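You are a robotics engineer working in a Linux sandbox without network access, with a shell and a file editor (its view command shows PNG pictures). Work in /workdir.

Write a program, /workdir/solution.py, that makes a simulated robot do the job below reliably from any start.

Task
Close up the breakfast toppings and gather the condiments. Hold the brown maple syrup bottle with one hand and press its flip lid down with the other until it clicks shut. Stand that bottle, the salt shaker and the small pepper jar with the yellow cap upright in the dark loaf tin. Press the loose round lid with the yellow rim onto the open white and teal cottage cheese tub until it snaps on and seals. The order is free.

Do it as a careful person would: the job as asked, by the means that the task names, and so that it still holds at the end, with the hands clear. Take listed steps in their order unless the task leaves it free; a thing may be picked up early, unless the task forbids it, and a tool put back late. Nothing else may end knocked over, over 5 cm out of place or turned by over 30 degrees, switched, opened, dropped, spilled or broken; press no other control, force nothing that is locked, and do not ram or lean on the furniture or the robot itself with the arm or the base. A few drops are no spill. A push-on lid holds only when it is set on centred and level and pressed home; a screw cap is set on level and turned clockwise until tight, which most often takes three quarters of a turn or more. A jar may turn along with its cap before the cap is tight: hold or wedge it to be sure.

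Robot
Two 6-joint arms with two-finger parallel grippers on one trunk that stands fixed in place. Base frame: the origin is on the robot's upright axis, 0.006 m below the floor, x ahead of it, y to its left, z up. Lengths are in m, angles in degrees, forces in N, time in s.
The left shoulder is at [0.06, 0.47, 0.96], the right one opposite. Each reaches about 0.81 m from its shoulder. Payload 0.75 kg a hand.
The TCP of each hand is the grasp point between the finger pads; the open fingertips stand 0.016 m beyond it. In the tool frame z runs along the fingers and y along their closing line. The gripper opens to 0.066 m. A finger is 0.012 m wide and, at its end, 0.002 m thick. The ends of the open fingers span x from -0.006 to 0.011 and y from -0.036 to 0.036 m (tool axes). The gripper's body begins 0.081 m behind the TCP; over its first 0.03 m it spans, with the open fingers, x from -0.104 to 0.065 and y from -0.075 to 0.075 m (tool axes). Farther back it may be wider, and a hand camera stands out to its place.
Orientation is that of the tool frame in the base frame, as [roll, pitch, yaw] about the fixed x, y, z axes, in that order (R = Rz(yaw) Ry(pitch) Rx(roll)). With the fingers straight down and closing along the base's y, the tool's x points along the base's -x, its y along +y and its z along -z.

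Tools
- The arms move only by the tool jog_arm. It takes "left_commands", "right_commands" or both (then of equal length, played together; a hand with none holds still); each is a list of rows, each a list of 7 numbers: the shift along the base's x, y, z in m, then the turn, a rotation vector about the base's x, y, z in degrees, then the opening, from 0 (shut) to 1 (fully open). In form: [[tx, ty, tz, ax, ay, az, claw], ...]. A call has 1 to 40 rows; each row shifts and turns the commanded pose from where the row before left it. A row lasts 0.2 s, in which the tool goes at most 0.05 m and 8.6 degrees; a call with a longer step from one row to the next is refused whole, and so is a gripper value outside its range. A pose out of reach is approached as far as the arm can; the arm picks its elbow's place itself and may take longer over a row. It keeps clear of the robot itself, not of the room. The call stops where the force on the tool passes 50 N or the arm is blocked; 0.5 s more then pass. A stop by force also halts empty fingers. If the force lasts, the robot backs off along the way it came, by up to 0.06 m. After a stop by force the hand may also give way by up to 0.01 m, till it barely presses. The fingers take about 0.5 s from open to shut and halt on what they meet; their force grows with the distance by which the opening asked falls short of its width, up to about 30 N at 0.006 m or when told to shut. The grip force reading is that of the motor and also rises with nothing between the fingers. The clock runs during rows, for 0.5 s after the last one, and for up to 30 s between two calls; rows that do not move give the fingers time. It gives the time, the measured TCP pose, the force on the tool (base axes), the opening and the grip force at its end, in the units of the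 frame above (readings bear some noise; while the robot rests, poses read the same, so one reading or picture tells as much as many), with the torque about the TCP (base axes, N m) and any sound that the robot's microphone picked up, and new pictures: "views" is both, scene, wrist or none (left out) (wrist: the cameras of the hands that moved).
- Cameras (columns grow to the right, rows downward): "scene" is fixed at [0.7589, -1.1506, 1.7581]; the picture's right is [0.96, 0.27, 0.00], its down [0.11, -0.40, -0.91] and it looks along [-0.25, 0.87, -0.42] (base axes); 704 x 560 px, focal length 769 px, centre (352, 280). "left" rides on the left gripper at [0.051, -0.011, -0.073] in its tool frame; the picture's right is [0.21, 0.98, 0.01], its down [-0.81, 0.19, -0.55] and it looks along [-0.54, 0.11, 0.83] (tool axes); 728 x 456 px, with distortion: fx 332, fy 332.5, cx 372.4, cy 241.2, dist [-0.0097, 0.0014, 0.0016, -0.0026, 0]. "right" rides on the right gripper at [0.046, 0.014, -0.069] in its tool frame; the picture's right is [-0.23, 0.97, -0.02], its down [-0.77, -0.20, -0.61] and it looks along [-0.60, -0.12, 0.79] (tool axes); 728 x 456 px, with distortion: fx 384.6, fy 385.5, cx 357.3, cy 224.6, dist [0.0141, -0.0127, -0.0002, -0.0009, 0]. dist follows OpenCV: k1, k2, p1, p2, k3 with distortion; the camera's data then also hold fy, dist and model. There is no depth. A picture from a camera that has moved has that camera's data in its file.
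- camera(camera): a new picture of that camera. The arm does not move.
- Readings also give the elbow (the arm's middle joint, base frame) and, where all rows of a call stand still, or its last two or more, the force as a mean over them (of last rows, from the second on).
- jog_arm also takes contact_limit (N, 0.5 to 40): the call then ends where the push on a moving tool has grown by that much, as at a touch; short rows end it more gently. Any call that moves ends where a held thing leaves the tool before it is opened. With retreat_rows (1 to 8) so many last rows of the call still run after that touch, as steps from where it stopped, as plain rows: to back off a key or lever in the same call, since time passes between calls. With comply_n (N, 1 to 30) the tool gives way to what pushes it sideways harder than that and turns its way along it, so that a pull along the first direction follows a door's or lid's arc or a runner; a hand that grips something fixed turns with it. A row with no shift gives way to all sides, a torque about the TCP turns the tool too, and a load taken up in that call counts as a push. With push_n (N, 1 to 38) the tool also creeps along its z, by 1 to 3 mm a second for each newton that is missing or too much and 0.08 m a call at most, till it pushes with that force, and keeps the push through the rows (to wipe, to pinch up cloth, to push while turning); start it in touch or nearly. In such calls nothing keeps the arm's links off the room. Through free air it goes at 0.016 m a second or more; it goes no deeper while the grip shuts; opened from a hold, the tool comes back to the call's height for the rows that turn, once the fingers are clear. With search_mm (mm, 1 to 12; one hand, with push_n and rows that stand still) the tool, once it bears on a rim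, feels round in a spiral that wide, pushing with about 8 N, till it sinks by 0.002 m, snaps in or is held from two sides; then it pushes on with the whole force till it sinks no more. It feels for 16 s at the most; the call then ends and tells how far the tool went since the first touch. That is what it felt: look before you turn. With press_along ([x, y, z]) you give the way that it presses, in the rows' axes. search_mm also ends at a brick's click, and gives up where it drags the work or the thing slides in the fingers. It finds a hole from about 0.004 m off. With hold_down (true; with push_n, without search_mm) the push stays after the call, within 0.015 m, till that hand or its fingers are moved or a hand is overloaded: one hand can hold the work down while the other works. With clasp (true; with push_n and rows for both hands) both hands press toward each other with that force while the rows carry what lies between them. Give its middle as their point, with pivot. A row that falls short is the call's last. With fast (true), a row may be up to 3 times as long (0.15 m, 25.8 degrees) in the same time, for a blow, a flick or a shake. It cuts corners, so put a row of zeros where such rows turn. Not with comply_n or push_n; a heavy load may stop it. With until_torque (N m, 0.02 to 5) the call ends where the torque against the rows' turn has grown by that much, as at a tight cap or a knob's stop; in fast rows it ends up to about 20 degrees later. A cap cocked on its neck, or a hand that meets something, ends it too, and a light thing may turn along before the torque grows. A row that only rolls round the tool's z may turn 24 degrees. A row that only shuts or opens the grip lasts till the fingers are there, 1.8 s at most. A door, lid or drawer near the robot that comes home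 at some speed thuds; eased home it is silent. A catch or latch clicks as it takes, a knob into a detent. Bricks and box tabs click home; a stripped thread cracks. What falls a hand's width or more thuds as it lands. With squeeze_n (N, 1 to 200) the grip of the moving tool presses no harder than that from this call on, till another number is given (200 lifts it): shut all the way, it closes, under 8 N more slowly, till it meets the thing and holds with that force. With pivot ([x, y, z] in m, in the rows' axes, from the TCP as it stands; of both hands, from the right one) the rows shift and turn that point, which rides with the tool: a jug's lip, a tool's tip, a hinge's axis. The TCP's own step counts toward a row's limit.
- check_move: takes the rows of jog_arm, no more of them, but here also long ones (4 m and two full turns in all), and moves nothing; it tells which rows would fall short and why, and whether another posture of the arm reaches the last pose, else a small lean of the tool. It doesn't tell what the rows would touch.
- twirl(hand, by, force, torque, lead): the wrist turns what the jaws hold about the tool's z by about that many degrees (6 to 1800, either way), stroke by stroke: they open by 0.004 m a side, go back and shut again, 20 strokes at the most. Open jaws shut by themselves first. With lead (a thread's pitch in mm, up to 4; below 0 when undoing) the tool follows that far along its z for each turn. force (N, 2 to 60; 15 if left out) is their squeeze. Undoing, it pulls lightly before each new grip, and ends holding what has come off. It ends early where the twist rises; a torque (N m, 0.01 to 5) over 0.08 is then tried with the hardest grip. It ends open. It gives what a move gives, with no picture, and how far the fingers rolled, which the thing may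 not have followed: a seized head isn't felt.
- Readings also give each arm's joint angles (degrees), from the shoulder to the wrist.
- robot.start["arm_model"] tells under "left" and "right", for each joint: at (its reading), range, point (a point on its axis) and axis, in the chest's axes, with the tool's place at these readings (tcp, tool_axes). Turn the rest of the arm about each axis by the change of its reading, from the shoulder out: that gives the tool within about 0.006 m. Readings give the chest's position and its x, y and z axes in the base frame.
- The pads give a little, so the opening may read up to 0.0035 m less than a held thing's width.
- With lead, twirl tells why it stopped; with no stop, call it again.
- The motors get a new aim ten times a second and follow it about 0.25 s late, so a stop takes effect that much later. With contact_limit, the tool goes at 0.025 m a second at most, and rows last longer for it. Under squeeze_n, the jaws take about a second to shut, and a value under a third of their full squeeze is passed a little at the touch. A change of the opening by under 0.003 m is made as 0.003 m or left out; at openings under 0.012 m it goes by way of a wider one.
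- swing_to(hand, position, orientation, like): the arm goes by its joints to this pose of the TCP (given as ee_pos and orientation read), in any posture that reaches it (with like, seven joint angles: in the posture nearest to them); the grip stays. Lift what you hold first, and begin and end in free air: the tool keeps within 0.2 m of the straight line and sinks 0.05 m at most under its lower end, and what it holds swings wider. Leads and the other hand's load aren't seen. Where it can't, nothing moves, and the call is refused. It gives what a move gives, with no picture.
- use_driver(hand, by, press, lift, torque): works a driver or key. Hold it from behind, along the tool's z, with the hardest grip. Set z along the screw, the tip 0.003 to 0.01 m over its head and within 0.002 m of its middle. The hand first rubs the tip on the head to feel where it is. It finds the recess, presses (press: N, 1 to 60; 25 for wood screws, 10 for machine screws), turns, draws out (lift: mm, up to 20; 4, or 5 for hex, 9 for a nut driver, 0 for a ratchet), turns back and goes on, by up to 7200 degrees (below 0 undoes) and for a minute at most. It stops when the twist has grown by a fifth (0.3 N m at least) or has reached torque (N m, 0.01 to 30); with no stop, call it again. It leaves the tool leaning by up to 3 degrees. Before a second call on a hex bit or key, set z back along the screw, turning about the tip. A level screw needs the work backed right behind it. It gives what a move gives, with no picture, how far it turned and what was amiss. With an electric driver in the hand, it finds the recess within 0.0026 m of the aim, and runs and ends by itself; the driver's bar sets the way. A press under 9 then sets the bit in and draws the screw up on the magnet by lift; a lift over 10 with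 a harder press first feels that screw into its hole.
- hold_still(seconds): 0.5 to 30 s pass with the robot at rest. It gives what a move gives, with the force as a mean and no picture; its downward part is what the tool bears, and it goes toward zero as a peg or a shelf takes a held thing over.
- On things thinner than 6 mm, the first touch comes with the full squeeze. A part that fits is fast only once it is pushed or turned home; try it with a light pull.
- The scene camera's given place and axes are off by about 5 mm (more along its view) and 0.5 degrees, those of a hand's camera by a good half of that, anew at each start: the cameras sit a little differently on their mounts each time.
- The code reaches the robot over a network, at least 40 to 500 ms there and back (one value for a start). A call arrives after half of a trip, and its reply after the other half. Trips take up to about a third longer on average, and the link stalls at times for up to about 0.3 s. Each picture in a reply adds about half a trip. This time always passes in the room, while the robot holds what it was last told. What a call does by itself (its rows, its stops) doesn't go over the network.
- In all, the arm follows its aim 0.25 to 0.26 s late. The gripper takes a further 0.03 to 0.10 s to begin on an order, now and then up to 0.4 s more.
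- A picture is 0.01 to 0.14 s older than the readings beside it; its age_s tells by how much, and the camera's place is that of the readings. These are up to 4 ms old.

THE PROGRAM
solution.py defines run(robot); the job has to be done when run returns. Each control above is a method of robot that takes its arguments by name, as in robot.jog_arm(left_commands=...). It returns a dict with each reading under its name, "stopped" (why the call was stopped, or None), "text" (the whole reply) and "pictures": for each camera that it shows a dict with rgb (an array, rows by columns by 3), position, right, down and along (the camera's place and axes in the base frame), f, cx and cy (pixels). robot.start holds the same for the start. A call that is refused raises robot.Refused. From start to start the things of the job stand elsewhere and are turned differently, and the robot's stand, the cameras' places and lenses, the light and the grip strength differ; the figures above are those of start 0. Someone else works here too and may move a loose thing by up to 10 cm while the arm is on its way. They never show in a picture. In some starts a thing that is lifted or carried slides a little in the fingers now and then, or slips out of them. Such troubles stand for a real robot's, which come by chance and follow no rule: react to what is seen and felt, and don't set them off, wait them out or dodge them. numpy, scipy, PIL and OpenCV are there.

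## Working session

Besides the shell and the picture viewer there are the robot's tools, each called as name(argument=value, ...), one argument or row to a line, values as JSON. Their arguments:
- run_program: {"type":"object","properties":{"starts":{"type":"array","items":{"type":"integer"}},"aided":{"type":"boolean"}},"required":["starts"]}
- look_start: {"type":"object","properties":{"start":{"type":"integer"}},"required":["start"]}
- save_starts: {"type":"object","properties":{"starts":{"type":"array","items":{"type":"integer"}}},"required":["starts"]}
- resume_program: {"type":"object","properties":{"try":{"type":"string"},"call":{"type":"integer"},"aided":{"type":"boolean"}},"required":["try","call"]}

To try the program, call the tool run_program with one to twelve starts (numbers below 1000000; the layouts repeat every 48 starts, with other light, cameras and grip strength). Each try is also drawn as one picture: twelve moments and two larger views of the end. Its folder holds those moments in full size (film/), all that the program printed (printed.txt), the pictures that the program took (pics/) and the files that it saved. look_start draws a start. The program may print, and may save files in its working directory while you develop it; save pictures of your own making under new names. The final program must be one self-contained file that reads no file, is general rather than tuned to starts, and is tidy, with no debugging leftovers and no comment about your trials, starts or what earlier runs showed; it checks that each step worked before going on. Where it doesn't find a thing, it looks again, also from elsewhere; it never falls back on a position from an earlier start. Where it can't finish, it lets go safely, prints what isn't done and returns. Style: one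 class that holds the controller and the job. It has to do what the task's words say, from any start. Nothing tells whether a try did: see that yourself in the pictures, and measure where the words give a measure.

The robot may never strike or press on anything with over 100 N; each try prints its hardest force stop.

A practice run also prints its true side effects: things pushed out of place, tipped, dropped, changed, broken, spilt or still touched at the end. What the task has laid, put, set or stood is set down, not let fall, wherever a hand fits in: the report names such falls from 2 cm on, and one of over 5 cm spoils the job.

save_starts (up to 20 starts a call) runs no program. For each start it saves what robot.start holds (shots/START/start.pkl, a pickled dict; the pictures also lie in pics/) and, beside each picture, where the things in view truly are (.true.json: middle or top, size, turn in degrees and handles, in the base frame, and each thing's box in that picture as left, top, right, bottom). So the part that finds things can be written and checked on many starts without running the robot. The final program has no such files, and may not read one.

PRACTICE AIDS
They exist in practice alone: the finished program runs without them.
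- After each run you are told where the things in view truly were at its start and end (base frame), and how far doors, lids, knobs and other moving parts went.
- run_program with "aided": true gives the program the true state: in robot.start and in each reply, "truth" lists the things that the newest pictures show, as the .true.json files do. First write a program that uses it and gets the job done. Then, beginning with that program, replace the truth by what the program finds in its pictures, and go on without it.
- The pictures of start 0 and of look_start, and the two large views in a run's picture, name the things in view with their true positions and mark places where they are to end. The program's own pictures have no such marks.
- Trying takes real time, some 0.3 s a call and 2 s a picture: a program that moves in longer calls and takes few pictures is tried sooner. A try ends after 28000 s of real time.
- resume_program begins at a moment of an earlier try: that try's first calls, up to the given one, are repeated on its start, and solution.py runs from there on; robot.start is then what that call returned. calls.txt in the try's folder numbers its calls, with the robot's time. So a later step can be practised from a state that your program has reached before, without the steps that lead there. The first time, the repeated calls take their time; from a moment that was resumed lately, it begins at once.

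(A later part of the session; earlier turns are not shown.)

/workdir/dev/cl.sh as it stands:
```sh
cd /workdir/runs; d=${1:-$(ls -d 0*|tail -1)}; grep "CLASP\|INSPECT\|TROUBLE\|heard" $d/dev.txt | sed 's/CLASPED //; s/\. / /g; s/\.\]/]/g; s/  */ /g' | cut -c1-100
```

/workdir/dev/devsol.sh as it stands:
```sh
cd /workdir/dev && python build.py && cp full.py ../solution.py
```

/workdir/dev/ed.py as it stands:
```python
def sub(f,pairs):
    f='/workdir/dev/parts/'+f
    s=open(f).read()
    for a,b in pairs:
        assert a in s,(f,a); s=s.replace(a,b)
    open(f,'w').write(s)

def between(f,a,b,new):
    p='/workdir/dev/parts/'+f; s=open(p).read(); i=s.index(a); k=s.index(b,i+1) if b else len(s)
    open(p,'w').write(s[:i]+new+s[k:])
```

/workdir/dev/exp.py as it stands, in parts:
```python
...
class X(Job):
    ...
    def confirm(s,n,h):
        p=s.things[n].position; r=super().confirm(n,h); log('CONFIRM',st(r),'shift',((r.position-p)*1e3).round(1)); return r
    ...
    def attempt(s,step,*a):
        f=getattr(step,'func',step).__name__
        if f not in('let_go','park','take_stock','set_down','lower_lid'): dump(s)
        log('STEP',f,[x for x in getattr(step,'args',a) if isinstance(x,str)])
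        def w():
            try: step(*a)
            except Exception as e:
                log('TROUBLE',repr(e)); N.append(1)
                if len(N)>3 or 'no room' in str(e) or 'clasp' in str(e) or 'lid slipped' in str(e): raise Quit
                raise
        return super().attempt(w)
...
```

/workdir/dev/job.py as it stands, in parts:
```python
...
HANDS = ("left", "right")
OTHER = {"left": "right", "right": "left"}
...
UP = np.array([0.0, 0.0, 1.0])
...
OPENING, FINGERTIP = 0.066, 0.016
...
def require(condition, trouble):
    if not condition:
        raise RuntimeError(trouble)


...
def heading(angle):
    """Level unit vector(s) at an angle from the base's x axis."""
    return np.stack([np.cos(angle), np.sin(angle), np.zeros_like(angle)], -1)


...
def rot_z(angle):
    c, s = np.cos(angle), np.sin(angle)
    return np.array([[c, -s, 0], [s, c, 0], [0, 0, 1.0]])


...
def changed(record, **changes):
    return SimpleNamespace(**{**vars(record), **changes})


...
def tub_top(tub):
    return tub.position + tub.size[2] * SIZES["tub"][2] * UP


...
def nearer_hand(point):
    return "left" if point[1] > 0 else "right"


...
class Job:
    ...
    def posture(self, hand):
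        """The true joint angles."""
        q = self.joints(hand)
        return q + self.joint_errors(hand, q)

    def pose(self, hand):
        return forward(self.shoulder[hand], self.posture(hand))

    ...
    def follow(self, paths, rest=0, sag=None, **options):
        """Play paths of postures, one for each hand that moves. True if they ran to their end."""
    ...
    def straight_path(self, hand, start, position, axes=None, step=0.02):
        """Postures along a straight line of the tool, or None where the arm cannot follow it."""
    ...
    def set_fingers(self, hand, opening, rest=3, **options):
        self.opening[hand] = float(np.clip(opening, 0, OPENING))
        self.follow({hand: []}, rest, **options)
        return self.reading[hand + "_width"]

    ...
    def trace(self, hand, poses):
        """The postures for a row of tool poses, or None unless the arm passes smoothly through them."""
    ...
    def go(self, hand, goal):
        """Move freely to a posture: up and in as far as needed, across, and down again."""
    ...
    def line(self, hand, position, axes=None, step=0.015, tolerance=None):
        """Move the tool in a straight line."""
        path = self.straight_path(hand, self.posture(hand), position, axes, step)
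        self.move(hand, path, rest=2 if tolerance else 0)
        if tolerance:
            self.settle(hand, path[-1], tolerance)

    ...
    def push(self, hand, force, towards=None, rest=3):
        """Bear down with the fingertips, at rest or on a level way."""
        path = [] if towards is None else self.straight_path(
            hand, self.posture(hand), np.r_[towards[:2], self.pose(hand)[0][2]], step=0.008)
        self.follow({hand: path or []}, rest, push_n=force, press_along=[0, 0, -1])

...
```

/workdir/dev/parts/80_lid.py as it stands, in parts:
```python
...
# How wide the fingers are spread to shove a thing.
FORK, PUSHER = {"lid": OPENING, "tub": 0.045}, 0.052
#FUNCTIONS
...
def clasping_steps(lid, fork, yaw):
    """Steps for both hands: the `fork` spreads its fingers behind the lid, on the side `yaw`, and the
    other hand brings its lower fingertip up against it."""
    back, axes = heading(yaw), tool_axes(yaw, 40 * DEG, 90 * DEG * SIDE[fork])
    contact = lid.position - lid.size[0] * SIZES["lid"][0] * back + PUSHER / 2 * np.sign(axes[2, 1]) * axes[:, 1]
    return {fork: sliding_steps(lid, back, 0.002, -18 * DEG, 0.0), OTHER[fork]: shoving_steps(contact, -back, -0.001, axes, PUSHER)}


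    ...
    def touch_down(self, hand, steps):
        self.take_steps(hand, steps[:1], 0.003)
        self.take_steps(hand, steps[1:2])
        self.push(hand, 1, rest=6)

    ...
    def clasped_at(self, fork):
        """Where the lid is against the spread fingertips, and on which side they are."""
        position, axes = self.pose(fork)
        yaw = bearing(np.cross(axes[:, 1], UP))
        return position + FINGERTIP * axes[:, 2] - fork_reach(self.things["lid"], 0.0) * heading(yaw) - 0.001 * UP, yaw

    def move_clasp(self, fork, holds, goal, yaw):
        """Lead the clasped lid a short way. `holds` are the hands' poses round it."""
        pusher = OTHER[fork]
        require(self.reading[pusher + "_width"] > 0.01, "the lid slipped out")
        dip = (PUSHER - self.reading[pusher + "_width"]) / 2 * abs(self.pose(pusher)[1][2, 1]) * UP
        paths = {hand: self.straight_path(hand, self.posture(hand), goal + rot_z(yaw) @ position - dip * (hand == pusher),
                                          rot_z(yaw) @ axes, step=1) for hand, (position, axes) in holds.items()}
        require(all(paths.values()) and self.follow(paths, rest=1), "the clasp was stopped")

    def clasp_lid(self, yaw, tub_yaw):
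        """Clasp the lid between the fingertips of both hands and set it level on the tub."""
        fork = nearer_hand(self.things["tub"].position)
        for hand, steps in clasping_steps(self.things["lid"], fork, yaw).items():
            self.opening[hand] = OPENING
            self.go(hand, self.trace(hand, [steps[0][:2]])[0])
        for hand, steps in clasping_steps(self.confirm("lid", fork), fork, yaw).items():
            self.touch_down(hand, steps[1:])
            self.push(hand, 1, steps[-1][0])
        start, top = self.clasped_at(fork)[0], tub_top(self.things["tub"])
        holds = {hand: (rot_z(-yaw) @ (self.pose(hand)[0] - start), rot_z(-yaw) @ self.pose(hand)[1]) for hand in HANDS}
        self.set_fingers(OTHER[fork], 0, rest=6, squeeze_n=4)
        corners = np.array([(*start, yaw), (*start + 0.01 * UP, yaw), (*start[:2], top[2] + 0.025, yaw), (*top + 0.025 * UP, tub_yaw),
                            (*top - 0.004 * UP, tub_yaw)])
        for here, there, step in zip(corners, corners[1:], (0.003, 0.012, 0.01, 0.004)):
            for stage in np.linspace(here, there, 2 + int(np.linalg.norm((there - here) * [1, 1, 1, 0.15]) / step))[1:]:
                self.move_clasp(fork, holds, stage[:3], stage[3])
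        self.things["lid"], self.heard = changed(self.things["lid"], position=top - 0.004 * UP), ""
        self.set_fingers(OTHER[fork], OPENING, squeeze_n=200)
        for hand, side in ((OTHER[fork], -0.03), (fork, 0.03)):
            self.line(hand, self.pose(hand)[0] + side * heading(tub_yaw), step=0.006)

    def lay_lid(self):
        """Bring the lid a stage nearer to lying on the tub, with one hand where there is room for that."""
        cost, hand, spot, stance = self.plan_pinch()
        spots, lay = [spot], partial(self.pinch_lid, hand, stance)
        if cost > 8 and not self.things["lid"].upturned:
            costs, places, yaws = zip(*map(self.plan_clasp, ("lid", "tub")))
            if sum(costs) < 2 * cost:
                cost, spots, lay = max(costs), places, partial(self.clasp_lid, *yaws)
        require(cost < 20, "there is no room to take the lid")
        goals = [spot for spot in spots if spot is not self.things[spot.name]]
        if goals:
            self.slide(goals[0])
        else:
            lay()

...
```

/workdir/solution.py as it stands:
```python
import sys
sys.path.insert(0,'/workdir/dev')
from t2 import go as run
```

resume_program(
  try="049_start13",
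  call=171,
  aided=true,
)

```text
start 13: the program ran to its end; ended at 447 s after 7 calls; force stops 0; side effects: the hand isn't clear of yoghurt/cap; picture: runs/050_start13/film.png
truly, at the start (base frame, m): maple flavor bottle middle [0.294, 0.184, 0.869], turned 65.0 degrees; maple flavor bottle flip lid middle [0.263, 0.198, 0.956], turned to 142.1 degrees (shut 0.0, open 150.0); loaf tin top [0.487, 0.174, 0.796], turned -37.0 degrees; spice jar middle [0.393, 0.363, 0.838], turned 119.0 degrees; salt shaker middle [0.243, -0.048, 0.834], turned -157.0 degrees; dairy tub middle [0.42, -0.169, 0.843], turned 94.0 degrees; lid middle [0.393, 0.363, 0.879], turned 119.0 degrees; lid middle [0.305, -0.136, 0.796], turned -59.0 degrees; loaf tin middle [0.487, 0.174, 0.824], turned -37.0 degrees; biscuit ring middle [0.635, 0.519, 0.828], turned -69.0 degrees; cereal bowl middle [0.583, -0.201, 0.821], turned -68.0 degrees; rolling pin middle [0.297, 0.669, 0.818], turned -59.0 degrees
truly, at the end (base frame, m): maple flavor bottle middle [0.447, 0.204, 0.873], turned -156.0 degrees; maple flavor bottle flip lid middle [0.447, 0.204, 0.954], turned to -0.0 degrees (shut 0.0, open 150.0); loaf tin top [0.487, 0.174, 0.796], turned -37.0 degrees; spice jar middle [0.488, 0.17, 0.842], turned -154.0 degrees; salt shaker middle [0.536, 0.133, 0.837], turned -174.0 degrees; dairy tub middle [0.42, -0.169, 0.843], turned 94.0 degrees; lid middle [0.303, -0.152, 0.796], turned -61.0 degrees; flour ramekin middle [0.394, -0.407, 0.813], turned -32.0 degrees; cereal bowl middle [0.583, -0.201, 0.821], turned -68.0 degrees; lid middle [0.488, 0.17, 0.883], turned -154.0 degrees; loaf tin middle [0.487, 0.174, 0.824], turned -37.0 degrees
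truly, parts that move: maple flavor bottle flip lid turns from 0 (shut) to 150 (open) degrees: 142.1 at the start, -0 to 142.1 on the way, -0 at the end
```

```bash
cd /workdir/runs; d=$(ls -d 0*|tail -1); cut -c1-200 $d/dev.txt
```

```text
  #1 440.0 _run_module_as_main/_run_code/go l6 [0.3191, -0.0959, 0.8211] F[-5.4, 11.2, 3.3] w0.032 0.1 r6 [0.2883, -0.2067, 0.8142] F[8.3, 11.9, -8.7] w0.066 0.0  
      TRUE tublid [0.305, -0.142, 0.796] by [-2. -3.  0.] tilt 0 yaw -61.0 
  #2 441.0 _run_module_as_main/_run_code/go l2 [0.3178, -0.0996, 0.8241] F[2.2, -1.9, -5.4] w0.032 0.1  
      TRUE tublid [0.305, -0.146, 0.796] by [ 0. -4.  0.] tilt 0 yaw -62.0 
  #3 442.3 _run_module_as_main/_run_code/go l2 [0.3144, -0.1028, 0.8257] F[2.8, -2.4, -7.2] w0.032 0.0  
      TRUE tublid [0.304, -0.15, 0.796] by [-1. -4.  0.] tilt 0 yaw -61.0 
  #4 443.4 _run_module_as_main/_run_code/go l2 [0.3099, -0.1054, 0.8291] F[5.9, -6.3, -8.3] w0.032 0.1  
      TRUE tublid [0.303, -0.152, 0.796] by [-1. -2.  0.] tilt 0 yaw -61.0 
  #5 444.4 _run_module_as_main/_run_code/go l2 [0.3083, -0.1093, 0.8424] F[11.3, -16.5, -7.9] w0.032 0.0  
  #6 445.5 _run_module_as_main/_run_code/go l2 [0.3068, -0.1089, 0.8574] F[0.5, -0.4, -8.7] w0.032 0.0  
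  #7 446.5 _run_module_as_main/_run_code/go l2 [0.3058, -0.1109, 0.8882] F[-0.2, -0.9, -8.6] w0.032 0.1  
```

```bash
cd /workdir/dev; python - <<'EOF'
from ed import *
sub('80_lid.py',[('squeeze_n=4','squeeze_n=2.5')])
between('80_lid.py','    def move_clasp','    def clasp_lid','''    def move_clasp(self, fork, holds, goal, yaw):
        """Lead the clasped lid a short way. `holds` are the hands' poses round it, but for their distance."""
        pusher, (centre, old_yaw) = OTHER[fork], self.clasped_at(fork)
        width, (position, axes) = self.reading[pusher + "_width"], self.pose(pusher)
        require(width > 0.01, "the lid slipped out")
        give = np.array([(position - centre) @ heading(old_yaw) - holds[pusher][0][0], 0, (width - PUSHER) / 2 * abs(axes[2, 1])])
        paths = {hand: self.straight_path(hand, self.posture(hand), goal + rot_z(yaw) @ (position + give * (hand == pusher)),
                                          rot_z(yaw) @ axes, step=1) for hand, (position, axes) in holds.items()}
        require(all(paths.values()) and self.follow(paths, rest=1), "the clasp was stopped")

''')
EOF
sh devsol.sh; cat resume.txt
```

```text
/workdir/runs/039_start13/s157.pkl
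```

resume_program(
  try="039_start13",
  call=157,
  aided=true,
)

```text
start 13: the program ran to its end; ended at 477 s after 47 calls; force stops 0; side effects: yoghurt/cap is still touched; picture: runs/051_start13/film.png
truly, at the start (base frame, m): maple flavor bottle middle [0.294, 0.184, 0.869], turned 65.0 degrees; maple flavor bottle flip lid middle [0.263, 0.198, 0.956], turned to 142.1 degrees (shut 0.0, open 150.0); loaf tin top [0.487, 0.174, 0.796], turned -37.0 degrees; spice jar middle [0.393, 0.363, 0.838], turned 119.0 degrees; salt shaker middle [0.243, -0.048, 0.834], turned -157.0 degrees; dairy tub middle [0.42, -0.169, 0.843], turned 94.0 degrees; lid middle [0.393, 0.363, 0.879], turned 119.0 degrees; lid middle [0.305, -0.136, 0.796], turned -59.0 degrees; loaf tin middle [0.487, 0.174, 0.824], turned -37.0 degrees; biscuit ring middle [0.635, 0.519, 0.828], turned -69.0 degrees; cereal bowl middle [0.583, -0.201, 0.821], turned -68.0 degrees; rolling pin middle [0.297, 0.669, 0.818], turned -59.0 degrees
truly, at the end (base frame, m): maple flavor bottle middle [0.447, 0.204, 0.873], turned -156.0 degrees; maple flavor bottle flip lid middle [0.447, 0.204, 0.954], turned to -0.0 degrees (shut 0.0, open 150.0); loaf tin top [0.487, 0.174, 0.796], turned -37.0 degrees; spice jar middle [0.488, 0.17, 0.842], turned -154.0 degrees; salt shaker middle [0.536, 0.133, 0.837], turned -174.0 degrees; dairy tub middle [0.42, -0.169, 0.843], turned 94.0 degrees; lid middle [0.42, -0.168, 0.905], turned -21.0 degrees; cereal bowl middle [0.583, -0.201, 0.821], turned -68.0 degrees; flour ramekin middle [0.394, -0.407, 0.813], turned -32.0 degrees; teaspoon middle [0.523, -0.413, 0.799], turned -24.0 degrees; lid middle [0.488, 0.17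, 0.883], turned -154.0 degrees; loaf tin middle [0.487, 0.174, 0.824], turned -37.0 degrees
truly, parts that move: maple flavor bottle flip lid turns from 0 (shut) to 150 (open) degrees: 142.1 at the start, -0 to 142.1 on the way, -0 at the end
gave up (dev)
```

```bash
sh /workdir/dev/cl.sh
```

```text
CLASPPLAN lid 2.2 [0 0 0] -100
CLASPPLAN tub 0.4 [0 0 0] -60
z 0.795 true [-0 -1 -3] tilt 1 w 0.0338 2.3
z 0.798 true [ 1 -1 -3] tilt 3 w 0.0315 1.8
z 0.8 true [ 1 -2 -2] tilt 1 w 0.0315 1.6
z 0.803 true [-0 -1 1] tilt 0 w 0.0232 1.1
z 0.814 true [-0 -1 -2] tilt 2 w 0.0232 1.8
z 0.826 true [ 2 -2 -2] tilt 1 w 0.0207 2.1
z 0.838 true [ 2 -1 1] tilt 0 w 0.0207 1.7
z 0.849 true [ 1 0 -2] tilt 0 w 0.0207 2.0
z 0.861 true [ 1 -1 1] tilt 2 w 0.0182 1.4
z 0.873 true [ 1 -1 -1] tilt 0 w 0.0184 2.2
z 0.884 true [ 1 -1 -1] tilt 1 w 0.0159 2.2
z 0.896 true [-0 -1 -1] tilt 2 w 0.0161 2.2
z 0.907 true [ 4 -1 -1] tilt 1 w 0.0156 1.5
z 0.919 true [ 2 -1 -2] tilt 3 w 0.0159 2.3
z 0.919 true [ 1 -1 -1] tilt 4 w 0.0161 2.4
z 0.919 true [ 2 -1 -1] tilt 2 w 0.0161 2.5
z 0.919 true [ 1 -2 0] tilt 2 w 0.0161 2.3
z 0.919 true [ 2 -1 0] tilt 1 w 0.0161 2.1
z 0.919 true [ 2 -0 -1] tilt 2 w 0.0161 2.2
z 0.919 true [ 2 -0 -2] tilt 0 w 0.0161 1.9
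z 0.919 true [ 2 -0 -1] tilt 3 w 0.0161 2.3
z 0.919 true [ 2 -1 -1] tilt 2 w 0.0161 2.5
z 0.919 true [ 2 -1 -1] tilt 2 w 0.0161 2.3
z 0.919 true [ 3 -2 -1] tilt 1 w 0.0161 2.6
z 0.919 true [ 1 0 -3] tilt 2 w 0.0161 1.8
z 0.919 true [ 1 -1 -1] tilt 2 w 0.0161 2.4
z 0.919 true [ 2 -0 -2] tilt 2 w 0.0161 2.5
z 0.919 true [ 2 -0 -1] tilt 2 w 0.0161 2.4
z 0.919 true [ 2 -1 -1] tilt 2 w 0.0161 2.5
z 0.919 true [ 1 -0 -1] tilt 2 w 0.0161 2.6
z 0.915 true [ 1 -0 0] tilt 2 w 0.0159 2.5
z 0.912 true [ 0 -1 -0] tilt 1 w 0.0159 1.4
z 0.908 true [ 2 -1 -2] tilt 0 w 0.012 1.8
z 0.905 true [ 1 1 -4] tilt 8 w 0.009 2.7
TROUBLE RuntimeError('the lid slipped out')
```

```bash
cd /workdir/dev; python - <<'EOF'
from ed import *
sub('80_lid.py',[('FORK, PUSHER = {"lid": OPENING, "tub": 0.045}, 0.052','FORK = {"lid": OPENING, "tub": 0.045}'),
('back + PUSHER / 2','back + OPENING / 2'),('-back, -0.001, axes, PUSHER)','-back, 0.001, axes, OPENING)')])
between('80_lid.py','    def move_clasp','    def lay_lid','''    def step_clasp(self, fork, holds, goal, yaw):
        """Move the clasped lid a little. `holds` are the hands' poses round it.

        Their distance is left as the pushing finger has made it: a harder clasp would buckle the soft arms.
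        """
        pusher, (centre, old_yaw) = OTHER[fork], self.clasped_at(fork)
        position, axes = self.pose(pusher)
        give = np.array([(position - centre) @ heading(old_yaw) - holds[pusher][0][0], 0,
                         (self.reading[pusher + "_width"] - OPENING) / 2 * abs(axes[2, 1])])
        paths = {hand: self.straight_path(hand, self.posture(hand), goal + rot_z(yaw) @ (place + give * (hand == pusher)),
                                          rot_z(yaw) @ stance, step=1) for hand, (place, stance) in holds.items()}
        require(all(paths.values()) and self.follow(paths, rest=1), "the clasp was stopped")
        self.things["lid"] = changed(self.things["lid"], position=goal)

    def lead_clasp(self, fork, holds, corners):
        """Lead the clasped lid round some corners, each a place, a bearing and the length of the steps to it."""
        for goal, yaw, step in corners:
            here, there = np.r_[self.clasped_at(fork)], np.r_[goal, yaw]
            for stage in np.linspace(here, there, 2 + int(np.linalg.norm((there - here) * [1, 1, 1, 0.15]) / step))[1:]:
                self.step_clasp(fork, holds, stage[:3], stage[3])

    def clasp_lid(self, yaw, tub_yaw):
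        """Clasp the lid lightly between the fingertips of both hands and set it level on the tub."""
        top = tub_top(self.things["tub"])
        fork = nearer_hand(top)
        for hand, steps in clasping_steps(self.things["lid"], fork, yaw).items():
            self.opening[hand] = OPENING
            self.go(hand, self.trace(hand, [steps[0][:2]])[0])
        for hand, steps in clasping_steps(self.confirm("lid", fork), fork, yaw).items():
            self.touch_down(hand, steps[1:])
            self.push(hand, 1, steps[-1][0])
        start = self.clasped_at(fork)[0]
        holds = {hand: (rot_z(-yaw) @ (self.pose(hand)[0] - start), rot_z(-yaw) @ self.pose(hand)[1]) for hand in HANDS}
        lead, lifted = partial(self.lead_clasp, fork, holds), (np.r_[start[:2], top[2] + 0.025], yaw, 0.012)
        self.set_fingers(OTHER[fork], 0.02, rest=12, squeeze_n=2.5)
        arrived = (self.attempt(lead, [(start + 0.01 * UP, yaw, 0.003), lifted, (top + 0.025 * UP, tub_yaw, 0.01)])
                   and self.attempt(self.confirm, "lid", fork))
        self.attempt(lead, [(top - 0.004 * UP, tub_yaw, 0.004)] if arrived else [lifted, (start, yaw, 0.008)])
        self.heard = ""
        self.set_fingers(OTHER[fork], OPENING, squeeze_n=200)
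        for hand, side in ((OTHER[fork], -0.03), (fork, 0.03)):
            self.line(hand, self.pose(hand)[0] + side * heading(self.clasped_at(fork)[1]) + 0.01 * UP, step=0.006)
        require(arrived, "the lid did not get to the tub")

''')
s=open('exp.py').read()
s=s.replace("move_clasp","step_clasp").replace("'lower_lid')","'lower_lid','lead_clasp','confirm')").replace(" or 'clasp' in str(e) or 'lid slipped' in str(e)","")
open('exp.py','w').write(s)
EOF
sh devsol.sh; sed -i 's/ | cut -c1-100/ | cut -c1-130 | awk '"'"'!\/^z \/ || n++%4==0'"'"'/' cl.sh; cat cl.sh
```

```text
cd /workdir/runs; d=${1:-$(ls -d 0*|tail -1)}; grep "CLASP\|INSPECT\|TROUBLE\|heard" $d/dev.txt | sed 's/CLASPED //; s/\. / /g; s/\.\]/]/g; s/  */ /g' | cut -c1-130 | awk '!/^z / || n++%4==0'
```

resume_program(
  try="039_start13",
  call=157,
  aided=true,
)

```text
start 13: the program ran to its end; ended at 592 s after 85 calls; force stops 0; side effects: none; picture: runs/052_start13/film.png
truly, at the start (base frame, m): maple flavor bottle middle [0.294, 0.184, 0.869], turned 65.0 degrees; maple flavor bottle flip lid middle [0.263, 0.198, 0.956], turned to 142.1 degrees (shut 0.0, open 150.0); loaf tin top [0.487, 0.174, 0.796], turned -37.0 degrees; spice jar middle [0.393, 0.363, 0.838], turned 119.0 degrees; salt shaker middle [0.243, -0.048, 0.834], turned -157.0 degrees; dairy tub middle [0.42, -0.169, 0.843], turned 94.0 degrees; lid middle [0.393, 0.363, 0.879], turned 119.0 degrees; lid middle [0.305, -0.136, 0.796], turned -59.0 degrees; loaf tin middle [0.487, 0.174, 0.824], turned -37.0 degrees; biscuit ring middle [0.635, 0.519, 0.828], turned -69.0 degrees; cereal bowl middle [0.583, -0.201, 0.821], turned -68.0 degrees; rolling pin middle [0.297, 0.669, 0.818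], turned -59.0 degrees
truly, at the end (base frame, m): maple flavor bottle middle [0.447, 0.204, 0.873], turned -156.0 degrees; maple flavor bottle flip lid middle [0.447, 0.204, 0.954], turned to -0.0 degrees (shut 0.0, open 150.0); loaf tin top [0.487, 0.174, 0.796], turned -37.0 degrees; spice jar middle [0.488, 0.17, 0.842], turned -154.0 degrees; salt shaker middle [0.536, 0.133, 0.837], turned -174.0 degrees; dairy tub middle [0.415, -0.163, 0.843], turned 93.0 degrees; flour ramekin middle [0.394, -0.407, 0.813], turned -32.0 degrees
truly, parts that move: maple flavor bottle flip lid turns from 0 (shut) to 150 (open) degrees: 142.1 at the start, -0 to 142.1 on the way, -0 at the end
All done.
```

```bash
sh /workdir/dev/cl.sh; cd /workdir/runs; d=$(ls -d 0*|tail -1); awk '/STEP lead_clasp/{c++} c==2' $d/dev.txt | sed '/seal_tub/q' | tail -14 | cut -c1-150
```

```text
CLASPPLAN lid 2.2 [0 0 0] -100
CLASPPLAN tub 0.8 [0 0 0] -60
z 0.795 true [ 1 -1 -2] tilt 0 w 0.0612 2.4
z 0.816 true [ 1 -2 -1] tilt 2 w 0.0471 1.7
z 0.862 true [ 1 -1 -0] tilt 1 w 0.0432 1.4
z 0.908 true [ 3 -2 -1] tilt 2 w 0.0368 2.7
z 0.92 true [ 2 0 -1] tilt 3 w 0.0368 3.0
z 0.92 true [ 2 -0 1] tilt 2 w 0.0366 2.4
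z 0.919 true [ 1 -1 -2] tilt 1 w 0.0368 2.3
z 0.919 true [ 1 -1 -1] tilt 1 w 0.0368 3.2
z 0.909 true [ 2 1 -1] tilt 5 w 0.0363 1.8
z 0.894 true [ 1 -0 -0] tilt 1 w 0.0366 1.9
INSPECT lid [ 0.4132 -0.1635 0.8885] yaw-0 tilt0.2 fit0.72/0.77 s2.0 tub [ 0.4186 -0.1689 0.7922] yaw0 tilt0.0 fit0.75/0.75 s12.6 
 #225 529.5 seal_tub/press/push r18 [0.4157, -0.1576, 0.913] F[8.1, 5.9, 17.8] w0.0 18.0 ['heard: snap']
INSPECT lid [ 0.4133 -0.1622 0.8877] yaw-0 tilt0.2 fit0.75/0.77 s3.0 tub [ 0.4186 -0.1689 0.7922] yaw0 tilt0.0 fit0.75/0.75 s12.6 
  #208 482.0 lead_clasp/step_clasp/step_clasp l2 [0.4057, -0.1261, 0.9198] F[-1.1, -0.8, 5.4] w0.0366 1.9 r2 [0.4386, -0.2043, 0.9067] F[8.2, -2.3, 6.
      TRUE tublid [0.42, -0.169, 0.898] by [ 0. -1. -3.] tilt 1 yaw -23.0 
CLASPED z 0.894 true [ 1. -0. -0.] tilt 1 w 0.0366 1.9
  #209 483.1 lead_clasp/step_clasp/step_clasp l2 [0.4059, -0.1268, 0.9142] F[-4.2, 6.4, 4.3] w0.0366 2.1 r2 [0.4383, -0.2049, 0.9033] F[8.7, -1.8, 7.1
      TRUE tublid [0.419, -0.169, 0.894] by [-1.  0. -4.] tilt 2 yaw -23.0 
CLASPED z 0.89 true [ 0. -0. -1.] tilt 2 w 0.0366 2.1
  #210 484.9 lay_lid/clasp_lid/set_fingers l3 [0.4054, -0.1266, 0.9138] F[-7.4, 9.6, -2.2] w0.066 0.1  
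      TRUE dairy tub [0.415, -0.164, 0.843] by [-5.  5.  0.] tilt 0 yaw 93.0 
      TRUE tublid [0.415, -0.164, 0.894] by [-4.  5.  0.] tilt 2 yaw -23.0 
  #211 486.8 lay_lid/clasp_lid/line l6 [0.3947, -0.1031, 0.9193] F[12.6, -22.5, -3.7] w0.066 0.2  
  #212 488.8 lay_lid/clasp_lid/line r6 [0.4467, -0.2231, 0.9091] F[-4.9, -1.7, -8.7] w0.066 0.0  
      TRUE tublid [0.415, -0.164, 0.893] by [ 0.  0. -1.] tilt 0 yaw -23.0 
STATE at call 212 cpu 3
STEP seal_tub []
```

```bash
cd /workdir/dev && ls && wc -l parts/*.py && cat devsol.sh final.sh use.sh sm.sh cl.sh && cat exp.py && cat /workdir/solution.py | head -30
```

```text
__pycache__
ba1.py
build.py
caltest.py
caltest2.py
cl.py
cl.sh
cl2.py
common.py
crops.py
devsol.sh
ed.py
exp.py
final.sh
fit1.py
fr.py
ft.py
full.py
gap.py
job.py
kin.py
last.sh
maps.py
mont.py
off.py
ov.py
parts
parts_bak1
parts_bak2
pl.py
plat.py
play.py
play2.py
plot.py
probe.py
prof.py
pt.py
pv.py
rec.py
resume.txt
servo.py
servo2.py
servo3.py
sm.sh
st.py
sv.py
sv2.py
t1.py
t2.py
tight.py
tune.py
use.sh
vis.py
   178 parts/00_head.py
   100 parts/10_motion.py
    39 parts/15_body.py
   188 parts/20_calib.py
    94 parts/30_map.py
   269 parts/40_things.py
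   249 parts/50_plan.py
   238 parts/60_carry.py
    85 parts/70_flap.py
   305 parts/80_lid.py
   107 parts/90_job.py
  1852 total
cd /workdir/dev && python build.py && cp full.py ../solution.py
cd /workdir/dev && python build.py && (cat job.py; printf '\n\ndef run(robot):\n    Job(robot).do()\n') > ../solution.py
cd /workdir/dev && python build.py; printf "import sys\nsys.path.insert(0,'/workdir/dev')\nfrom $1 import go as run\n" > /workdir/solution.py; [ -n "$2" ] && echo /workdir/runs/$2/s$3.pkl > /workdir/dev/resume.txt
for d in /workdir/runs/$1; do echo "== $d"; grep "${2:-TROUBLE\|NOTICED\|INSPECT\|PINCHPLAN\|RIGHTING\|heard}" $d/dev.txt | cut -c1-${3:-170}; done
cd /workdir/runs; d=${1:-$(ls -d 0*|tail -1)}; grep "CLASP\|INSPECT\|TROUBLE\|heard" $d/dev.txt | sed 's/CLASPED //; s/\. / /g; s/\.\]/]/g; s/  */ /g' | cut -c1-130 | awk '!/^z / || n++%4==0'
from rec import *
from job import *
K={'tub':'dairy tub','lid':'tublid','bottle':'maple flavor bottle','jar':'spice jar','salt':'salt shaker','tin':'loaf tin'}
def sg(g): return f'{g.hand[0]} h{g.height} l{g.lean/DEG:.0f} r{g.roll/DEG:.0f} c{getattr(g,"cost",0):.1f} q{(g.path[1]/DEG).round()}'
def st(t): return f'{t.name} {t.position} yaw{bearing(t.axes[:,0])/DEG:.0f} tilt{np.arccos(min(1,t.axes[2,2]))/DEG:.1f} fit{t.fit:.2f}/{getattr(t,"usual",0):.2f} s{t.sight:.1f}'
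N=[]; WATCH=True
class Quit(BaseException): pass
class X(Job):
    def plan_carry(s,n,goals):
        r=super().plan_carry(n,goals); log('PLAN',n,round(r[0],1),sg(r[1]),'->',sg(r[2]),r[2].thing.position); return r
    def confirm(s,n,h):
        p=s.things[n].position; r=super().confirm(n,h); log('CONFIRM',st(r),'shift',((r.position-p)*1e3).round(1)); return r
    def notice(s,v):
        r=super().notice(v)
        for n in s.doubts if r else (): log('NOTICED',st(s.things[n]))
        return r
    def locate(s,n,*a):
        p=s.things[n].position; r=super().locate(n,*a); log('LOCATED',st(s.things[n]),'shift',((s.things[n].position-p)*1e3).round(1)); return r
    def take_stock(s):
        super().take_stock(); log('counter',s.counter,'edge',s.edge,s.inward,{h:sum(a.camera==b.camera==h for a,b,_,_ in s.ties) for h in HANDS})
        for n,t in s.things.items(): log('FOUND',st(t),t.size,((t.position-s.robot.truth[K[n]]['centre'])[:2]*1e3).round() if K[n] in s.robot.truth else '',round(t.flap/DEG))
    def plan_pinch(s):
        r=super().plan_pinch(); log('PINCHPLAN',round(r[0],1),r[1],r[2] and r[2].position,r[3] and np.array(r[3])/[DEG,1,DEG]); return r
    def plan_clasp(s,n):
        r=super().plan_clasp(n); log('CLASPPLAN',n,round(r[0],1),r[1] and r[1].position-s.things[n].position,r[2] and round(r[2]/DEG)); return r
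    def step_clasp(s,lid,*a):
        super().step_clasp(lid,*a)
        t=s.robot.truth['tublid']; c,y=s.clasped_at(lid); F=[np.array(s.reading[h+'_contact_force']) for h in HANDS]
        log('CLASPED z',round(a[1][2],3),'true',((np.array(t['centre'])-[0,0,.0045]-a[1])*1e3).round(),'tilt',t.get('tilt'),'w',s.reading[OTHER[lid]+'_width'],s.reading[OTHER[lid]+'_grasp_force'])
    def inspect_lid(s):
        r=super().inspect_lid(); log('INSPECT',st(s.things['lid']),st(s.things['tub']),'rel',((s.things['lid'].position-s.things['tub'].position)*1e3).round(1)); return r
    def check_load(s,h):
        a=s.load[h]; super().check_load(h); b=s.load[h]; t=s.robot.truth[K[a.name]]; c=carried(b,s.pose(h))
        log('LOAD',a.name,'same' if a is b else f'SLID {((b.position-a.position)*1e3).round(1)} {(turn_between(a.axes,b.axes)/DEG).round(1)} fit {b.fit:.2f}','vs true',((c.position+c.axes[:,2]*c.size[2]*SIZES[c.name][2]/2-t['centre'])*1e3).round(1),round(tilt(c)/DEG),t.get('tilt'))
    def plan_righting(s,t):
        r=super().plan_righting(t); log('RIGHTING',round(r[0],1),sg(r[1]),r[2][-1].position); return r
    def attempt(s,step,*a):
        f=getattr(step,'func',step).__name__
        if f not in('let_go','park','take_stock','set_down','lower_lid','lead_clasp','confirm'): dump(s)
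        log('STEP',f,[x for x in getattr(step,'args',a) if isinstance(x,str)])
        def w():
            try: step(*a)
            except Exception as e:
                log('TROUBLE',repr(e)); N.append(1)
                if len(N)>3 or 'no room' in str(e): raise Quit
                raise
        return super().attempt(w)
def begin(robot):
    r=Rec(robot)
    if robot.start['time_s']<1: return r,X(r),False
    j=X.__new__(X); j.robot=r; j.reading=robot.start; j.views=[]; j.ties=[]
    p=open('/workdir/dev/resume.txt').read().strip(); restore(j,p); r.L=r.L*(1+int(p.split('/s')[-1][:-4])); return r,j,True
def go_on(robot):
    r,j,resumed=begin(robot)
    if resumed:
        j.take_stock=lambda:None
        for k,v in dict(heard='',doubts=set(),put_back=None,placed={n for n in GRIPS if n in j.things and j.in_tin(j.things[n])}).items(): vars(j).setdefault(k,v)
    try: j.do()
    except Quit: print('gave up (dev)')
    finally: dump(j); r.save()
import sys
sys.path.insert(0,'/workdir/dev')
from exp import go_on as run
```

```bash
cd /workdir/dev && cat parts/00_head.py parts/10_motion.py parts/15_body.py
```

```text
"""Shut the syrup bottle and the cheese tub, and gather the condiments in the loaf tin.

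The hand cameras first survey the counter. Its speckled top ties all pictures together, which
gives the counter's height and the errors of the joints and cameras. Things are found by fitting
their outlines to the pictures, and every move is planned against what has been found.
"""
from functools import cache, partial
from itertools import combinations, product
from types import SimpleNamespace

import cv2
import numpy as np
from scipy import ndimage
from scipy.spatial.distance import cdist
from scipy.spatial.transform import Rotation

HANDS = ("left", "right")
OTHER = {"left": "right", "right": "left"}
SIDE = {"left": 1.0, "right": -1.0}
UP = np.array([0.0, 0.0, 1.0])
DEG = np.pi / 180

# The arms. Joints run from the waist to the wrist's roll.
SHOULDER = {hand: (np.array([0.06, 0.47 * SIDE[hand], 0.96]), np.eye(3)) for hand in HANDS}
UPPER_ARM, FOREARM, HAND, ELBOW_SET = 0.30585, 0.3, 0.1997, 11.23 * DEG
JOINT_LOW = np.array([-150, -95, 22, -168, -99, -168]) * DEG
JOINT_HIGH = np.array([150, 65, 165, 168, 121, 168]) * DEG
JOINT_PLAY = np.array([0, 0.85, 0.36, 0, 0, 0]) * DEG
JOINT_SAG = np.array([0, -0.9, -0.3, 0, 0, 0]) * DEG
OPENING, FINGERTIP = 0.066, 0.016

# Unknowns of the calibration with their expected sizes. Each arm has six joint offsets, the sag
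# of three joints, the shift and tilt of its foot, and the shift and turn of its camera. The scene
# camera's shift and turn and the counter's height follow.
ARM_SPREAD = np.r_[np.array([1, 0.7, 1, 3, 3, 3, 0.3, 0.3, 0.2]) * DEG, [0.003] * 3, [0.3 * DEG] * 2,
                   [0.0025] * 3, [0.2 * DEG] * 3]
SPREAD = np.r_[ARM_SPREAD, ARM_SPREAD, [0.007] * 3, [0.5 * DEG] * 3, 0.1]
UNKNOWNS = {"left": slice(0, 20), "right": slice(20, 40), "scene": slice(40, 46)}
USUAL_COUNTER = 0.86
#CONSTANTS

def require(condition, trouble):
    if not condition:
        raise RuntimeError(trouble)


def first(option):
    return option[0]


def unit(vector):
    vector = np.asarray(vector, float)
    return vector / np.linalg.norm(vector, axis=-1, keepdims=True)


def wrap(angle):
    return (angle + np.pi) % (2 * np.pi) - np.pi


def heading(angle):
    """Level unit vector(s) at an angle from the base's x axis."""
    return np.stack([np.cos(angle), np.sin(angle), np.zeros_like(angle)], -1)


def bearing(vector):
    return np.arctan2(vector[..., 1], vector[..., 0])


def rot_y(angle):
    c, s = np.cos(angle), np.sin(angle)
    return np.array([[c, 0, s], [0, 1.0, 0], [-s, 0, c]])


def rot_z(angle):
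    c, s = np.cos(angle), np.sin(angle)
    return np.array([[c, -s, 0], [s, c, 0], [0, 0, 1.0]])


def rotation(vector):
    return cv2.Rodrigues(np.asarray(vector, float))[0]


def turn_between(start, end):
    return Rotation.from_matrix(end @ start.T).as_rotvec()


def tool_axes(yaw, lean, roll=0.0):
    """Fingers down, leant forward towards the heading `yaw`, then rolled about themselves."""
    return rot_z(yaw) @ rot_y(np.pi - lean) @ rot_z(roll)


def elbow(shoulder, q):
    return shoulder[0] + UPPER_ARM * shoulder[1] @ rot_z(q[0]) @ rot_y(q[1] + ELBOW_SET)[:, 2]


def forward(shoulder, q):
    """Position and axes of the tool at the joint angles q."""
    forearm = shoulder[1] @ rot_z(q[0]) @ rot_y(q[1] + q[2])
    axes = forearm @ rot_z(q[3]) @ rot_y(q[4]) @ rot_z(q[5])
    return elbow(shoulder, q) + FOREARM * forearm[:, 2] + HAND * axes[:, 2], axes


def jacobian(shoulder, q):
    """The shift and turn of the tool for a turn of each joint."""
    position, axes = forward(shoulder, q)
    moved = (forward(shoulder, q + step) for step in 1e-5 * np.eye(6))
    return np.array([np.r_[there - position, turn_between(axes, turned)] for there, turned in moved]).T / 1e-5


def inverse(shoulder, position, axes, bend=1):
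    """Joint angles for a tool pose with the wrist bent to the side `bend`, or None."""
    wrist = (position - HAND * axes[:, 2] - shoulder[0]) @ shoulder[1]
    cosine = (wrist @ wrist - UPPER_ARM**2 - FOREARM**2) / (2 * UPPER_ARM * FOREARM)
    if abs(cosine) > 1:
        return None
    fold = np.arccos(cosine)
    lift = np.arctan2(np.hypot(*wrist[:2]), wrist[2]) - np.arctan2(
        FOREARM * np.sin(fold), UPPER_ARM + FOREARM * cosine)
    m = (shoulder[1] @ rot_z(bearing(wrist)) @ rot_y(lift + fold)).T @ axes
    s = np.sign(bend)
    q = np.array([bearing(wrist), lift - ELBOW_SET, fold + ELBOW_SET,
                  np.arctan2(s * m[1, 2], s * m[0, 2]), s * np.arccos(min(m[2, 2], 1.0)),
                  np.arctan2(s * m[2, 1], -s * m[2, 0])])
    return q if (q > JOINT_LOW).all() and (q < JOINT_HIGH).all() else None


def project(view, points):
    """Pixels (column, row) of points of the base frame; far outside for what is out of sight."""
    local = (points - view.position) @ view.axes
    depth = np.maximum(local[..., 2], 1e-4)
    x, y = np.clip(local[..., 0] / depth, -1.7, 1.7), np.clip(local[..., 1] / depth, -1.2, 1.2)
    k1, k2, p1, p2, k3 = view.distortion
    r = x * x + y * y
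    radial = 1 + r * (k1 + r * (k2 + r * k3))
    return np.stack([x * radial + 2 * p1 * x * y + p2 * (r + 2 * x * x),
                     y * radial + p1 * (r + 2 * y * y) + 2 * p2 * x * y],
                    -1) * view.lens.diagonal()[:2] + view.lens[:2, 2]


def rays(view, pixels):
    """Unit directions in the base frame along which pixels look."""
    pixels = np.asarray(pixels, float).reshape(-1, 1, 2)
    flat = cv2.undistortPoints(pixels, view.lens, view.distortion).reshape(-1, 2)
    return unit(np.c_[flat, np.ones(len(flat))]) @ view.axes.T


def on_level(origin, directions, height):
    """Where rays meet a level plane."""
    return origin + directions * (height - origin[..., 2:]) / directions[..., 2:]


def level_grid(low, high, step, height):
    x, y = np.meshgrid(np.arange(low[0], high[0], step), np.arange(low[1], high[1], step),
                       indexing="ij")
    return np.stack([x, y, np.full_like(x, height)], -1)


def sample(image, pixels):
    """The image at a two-dimensional array of pixels; zero outside."""
    return cv2.remap(image, pixels.astype(np.float32), None, cv2.INTER_LINEAR)

#FUNCTIONS

class Job:
    """The controller of both arms and the job that they do."""

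    def __init__(self, robot):
        self.robot = robot
        self.reading = robot.start
        self.heard = ""
        self.aim = {hand: self.joints(hand) for hand in HANDS}
        self.play = {hand: np.zeros(6) for hand in HANDS}
        self.opening = {hand: min(robot.start[hand + "_width"], OPENING) for hand in HANDS}
        self.errors = np.zeros(len(SPREAD))
        self.shoulder = dict(SHOULDER)
        self.views = []
        self.ties = []
#INIT

    # ---------------------------------------------------------------- moving the arms

    def joints(self, hand):
        """The joint angles as read, counted the same way for both arms."""
        q = np.delete(self.reading[hand + "_joint angles"], 2) * DEG
        q[[0, 3, 5]] *= -SIDE[hand]
        return q

    def posture(self, hand):
        """The true joint angles."""
        q = self.joints(hand)
        return q + self.joint_errors(hand, q)

    def pose(self, hand):
        return forward(self.shoulder[hand], self.posture(hand))

    def rows_for(self, hand, path, sag):
        """Rows that lead through true postures, allowing for the joints' sag and sticking."""
        last = self.posture(hand)
        sag = self.aim[hand] - self.joints(hand) - self.play[hand] if sag is None else sag
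        rows = []
        for q in path:
            moving = np.abs(q - last) > 0.08 * DEG
            self.play[hand] = np.where(moving, np.sign(q - last) * JOINT_PLAY, self.play[hand])
            last = np.where(moving, q, last)
            aim = q - self.joint_errors(hand, q) + sag + self.play[hand]
            here, here_axes = forward(SHOULDER[hand], self.aim[hand])
            there, there_axes = forward(SHOULDER[hand], aim)
            step = np.r_[there - here, turn_between(here_axes, there_axes) / DEG]
            parts = 1 + int(max(np.linalg.norm(step[:3]) / 0.049, np.linalg.norm(step[3:]) / 8.4))
            rows += [[*map(float, step / parts), float(self.opening[hand] / OPENING)]] * parts
            self.aim[hand] = aim
        return rows

    def follow(self, paths, rest=0, sag=None, **options):
        """Play paths of postures, one for each hand that moves. True if they ran to their end."""
        rows = {hand: self.rows_for(hand, path, sag) for hand, path in paths.items()}
        count = max(max(map(len, rows.values())) + rest, 1)
        for hand, own in rows.items():
            own += [[0.0] * 6 + [float(self.opening[hand] / OPENING)]] * (count - len(own))
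        for done in range(0, count, 40):
            commands = {hand + "_commands": own[done:done + 40] for hand, own in rows.items()}
            self.reading = self.robot.jog_arm(**commands, **options)
            self.heard += self.reading["text"].partition("heard:")[2].partition("\n")[0]
            if self.reading["stopped"] or "out of reach" in self.reading["text"]:
                for hand in paths:
                    self.aim[hand], self.play[hand] = self.joints(hand), np.zeros(6)
                return False
        return True

    def relax(self, hand):
        """Take back whatever push the arm exerts."""
        self.play[hand] = np.zeros(6)
        self.follow({hand: [self.posture(hand)]}, sag=JOINT_SAG)

    def joint_path(self, hand, start, end, step=0.04):
        """Postures evenly spaced in the joints, at most `step` of tool travel apart."""
        poses = [forward(self.shoulder[hand], q) for q in np.linspace(start, end, 9)]
        travel = max(max(np.linalg.norm(b[0] - a[0]), 0.32 * np.linalg.norm(turn_between(a[1], b[1])))
                     for a, b in zip(poses, poses[1:]))
        return list(np.linspace(start, end, 2 + int(8 * travel / step))[1:])

    def straight_path(self, hand, start, position, axes=None, step=0.02):
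        """Postures along a straight line of the tool, or None where the arm cannot follow it."""
        here, here_axes = forward(self.shoulder[hand], start)
        turn = np.zeros(3) if axes is None else turn_between(here_axes, axes)
        count = 1 + int(max(np.linalg.norm(position - here), 0.2 * np.linalg.norm(turn)) / step)
        path = [start]
        for part in np.arange(1, count + 1) / count:
            q = inverse(self.shoulder[hand], here + part * (position - here), rotation(part * turn) @ here_axes, start[4])
            if q is None or np.abs(q - path[-1]).max() > 30 * DEG:
                return None
            path.append(q)
        return path[1:]

    def nudge(self, hand, position, axes, tolerance):
        """A step to a pose close by, sparing the big joints, which stick the most. Empty if the tool is there."""
        q, (here, here_axes), weights = self.posture(hand), self.pose(hand), np.repeat([1, 0.04], 3)
        miss = weights * np.r_[position - here, turn_between(here_axes, axes)]
        if np.linalg.norm(miss) < tolerance:
            return []
        slopes = weights[:, None] * jacobian(self.shoulder[hand], q)
        for used in ([0, 3, 4, 5], [0, 2, 3, 4, 5], [0, 1, 2, 3, 4, 5]):
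            change = np.linalg.lstsq(slopes[:, used], miss, rcond=0.02)[0]
            if np.linalg.norm(miss - slopes[:, used] @ change) < 0.7 * tolerance:
                break
        q[used] += change
        return [q]

    def settle(self, hand, goal, tolerance):
        for _ in range(3):
            path = self.nudge(hand, *forward(self.shoulder[hand], goal), tolerance)
            if path:
                self.move(hand, path, rest=2)

    def set_fingers(self, hand, opening, rest=3, **options):
        self.opening[hand] = float(np.clip(opening, 0, OPENING))
        self.follow({hand: []}, rest, **options)
        return self.reading[hand + "_width"]
#CONSTANTS

# The hand as balls (x, y, z, radius) in the tool frame. A finger is given by cross-sections: z, its
# span in x and its span in y from the pad outwards.
FINGER = np.array([
    (x, (inner + outer) / 2, z, (outer - inner) / 2 + 0.0008)
    for z, low, high, inner, outer in (
        (0.014, -0.004, 0.008, 0.0, 0.003), (0.008, -0.007, 0.010, 0.001, 0.006),
        (0.0, -0.011, 0.012, 0.002, 0.009), (-0.012, -0.017, 0.015, 0.003, 0.014),
        (-0.027, -0.025, 0.019, 0.004, 0.021), (-0.045, -0.034, 0.023, 0.004, 0.027),
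        (-0.064, -0.030, 0.018, 0.003, 0.024))
    for x in np.linspace(low + (outer - inner) / 2, high - (outer - inner) / 2, 3)])
PALM = np.array(
    [(x, y, -0.086, 0.017) for x in (-0.021, 0.008) for y in np.linspace(-0.064, 0.064, 6)]
    + [(x, y, z, 0.018) for x, z in ((-0.092, -0.111), (-0.066, -0.121)) for y in (-0.012, 0.012)]
    + [(-0.006, 0.0, z, 0.037) for z in (-0.122, -0.16, -0.2)])
#INIT
        self.mount = {}
        for hand in HANDS:
            position, axes = forward(SHOULDER[hand], self.joints(hand))
            self.mount[hand] = (robot.start["pictures"][hand]["position"] - position) @ axes
#BODY

    def hand_balls(self, hand, opening):
        """Both fingers, the camera and the palm, in the tool frame."""
        finger = FINGER + [0, opening / 2, 0, 0]
        camera = [*(self.mount[hand] + [0.005, 0, -0.008]), 0.015]
        return np.vstack([finger, finger * [1, -1, 1, 1], camera, PALM])

    def arm_balls(self, hand, q, opening):
        """The hand, the forearm, the upper arm and the arm's foot, in the base frame."""
        shoulder = self.shoulder[hand]
        position, axes = forward(shoulder, q)
        balls, bend = self.hand_balls(hand, opening), elbow(shoulder, q)
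        balls[:, :3] = position + balls[:, :3] @ axes.T
        parts = np.arange(1, 7)[:, None] / 6
        forearm = balls[-1] + parts * ([*bend, 0.045] - balls[-1])
        upper = forearm[-1] + parts * ([*shoulder[0], 0.06] - forearm[-1])
        return np.vstack([balls, forearm, upper, [*(shoulder[0] - 0.09 * UP), 0.085]])
```

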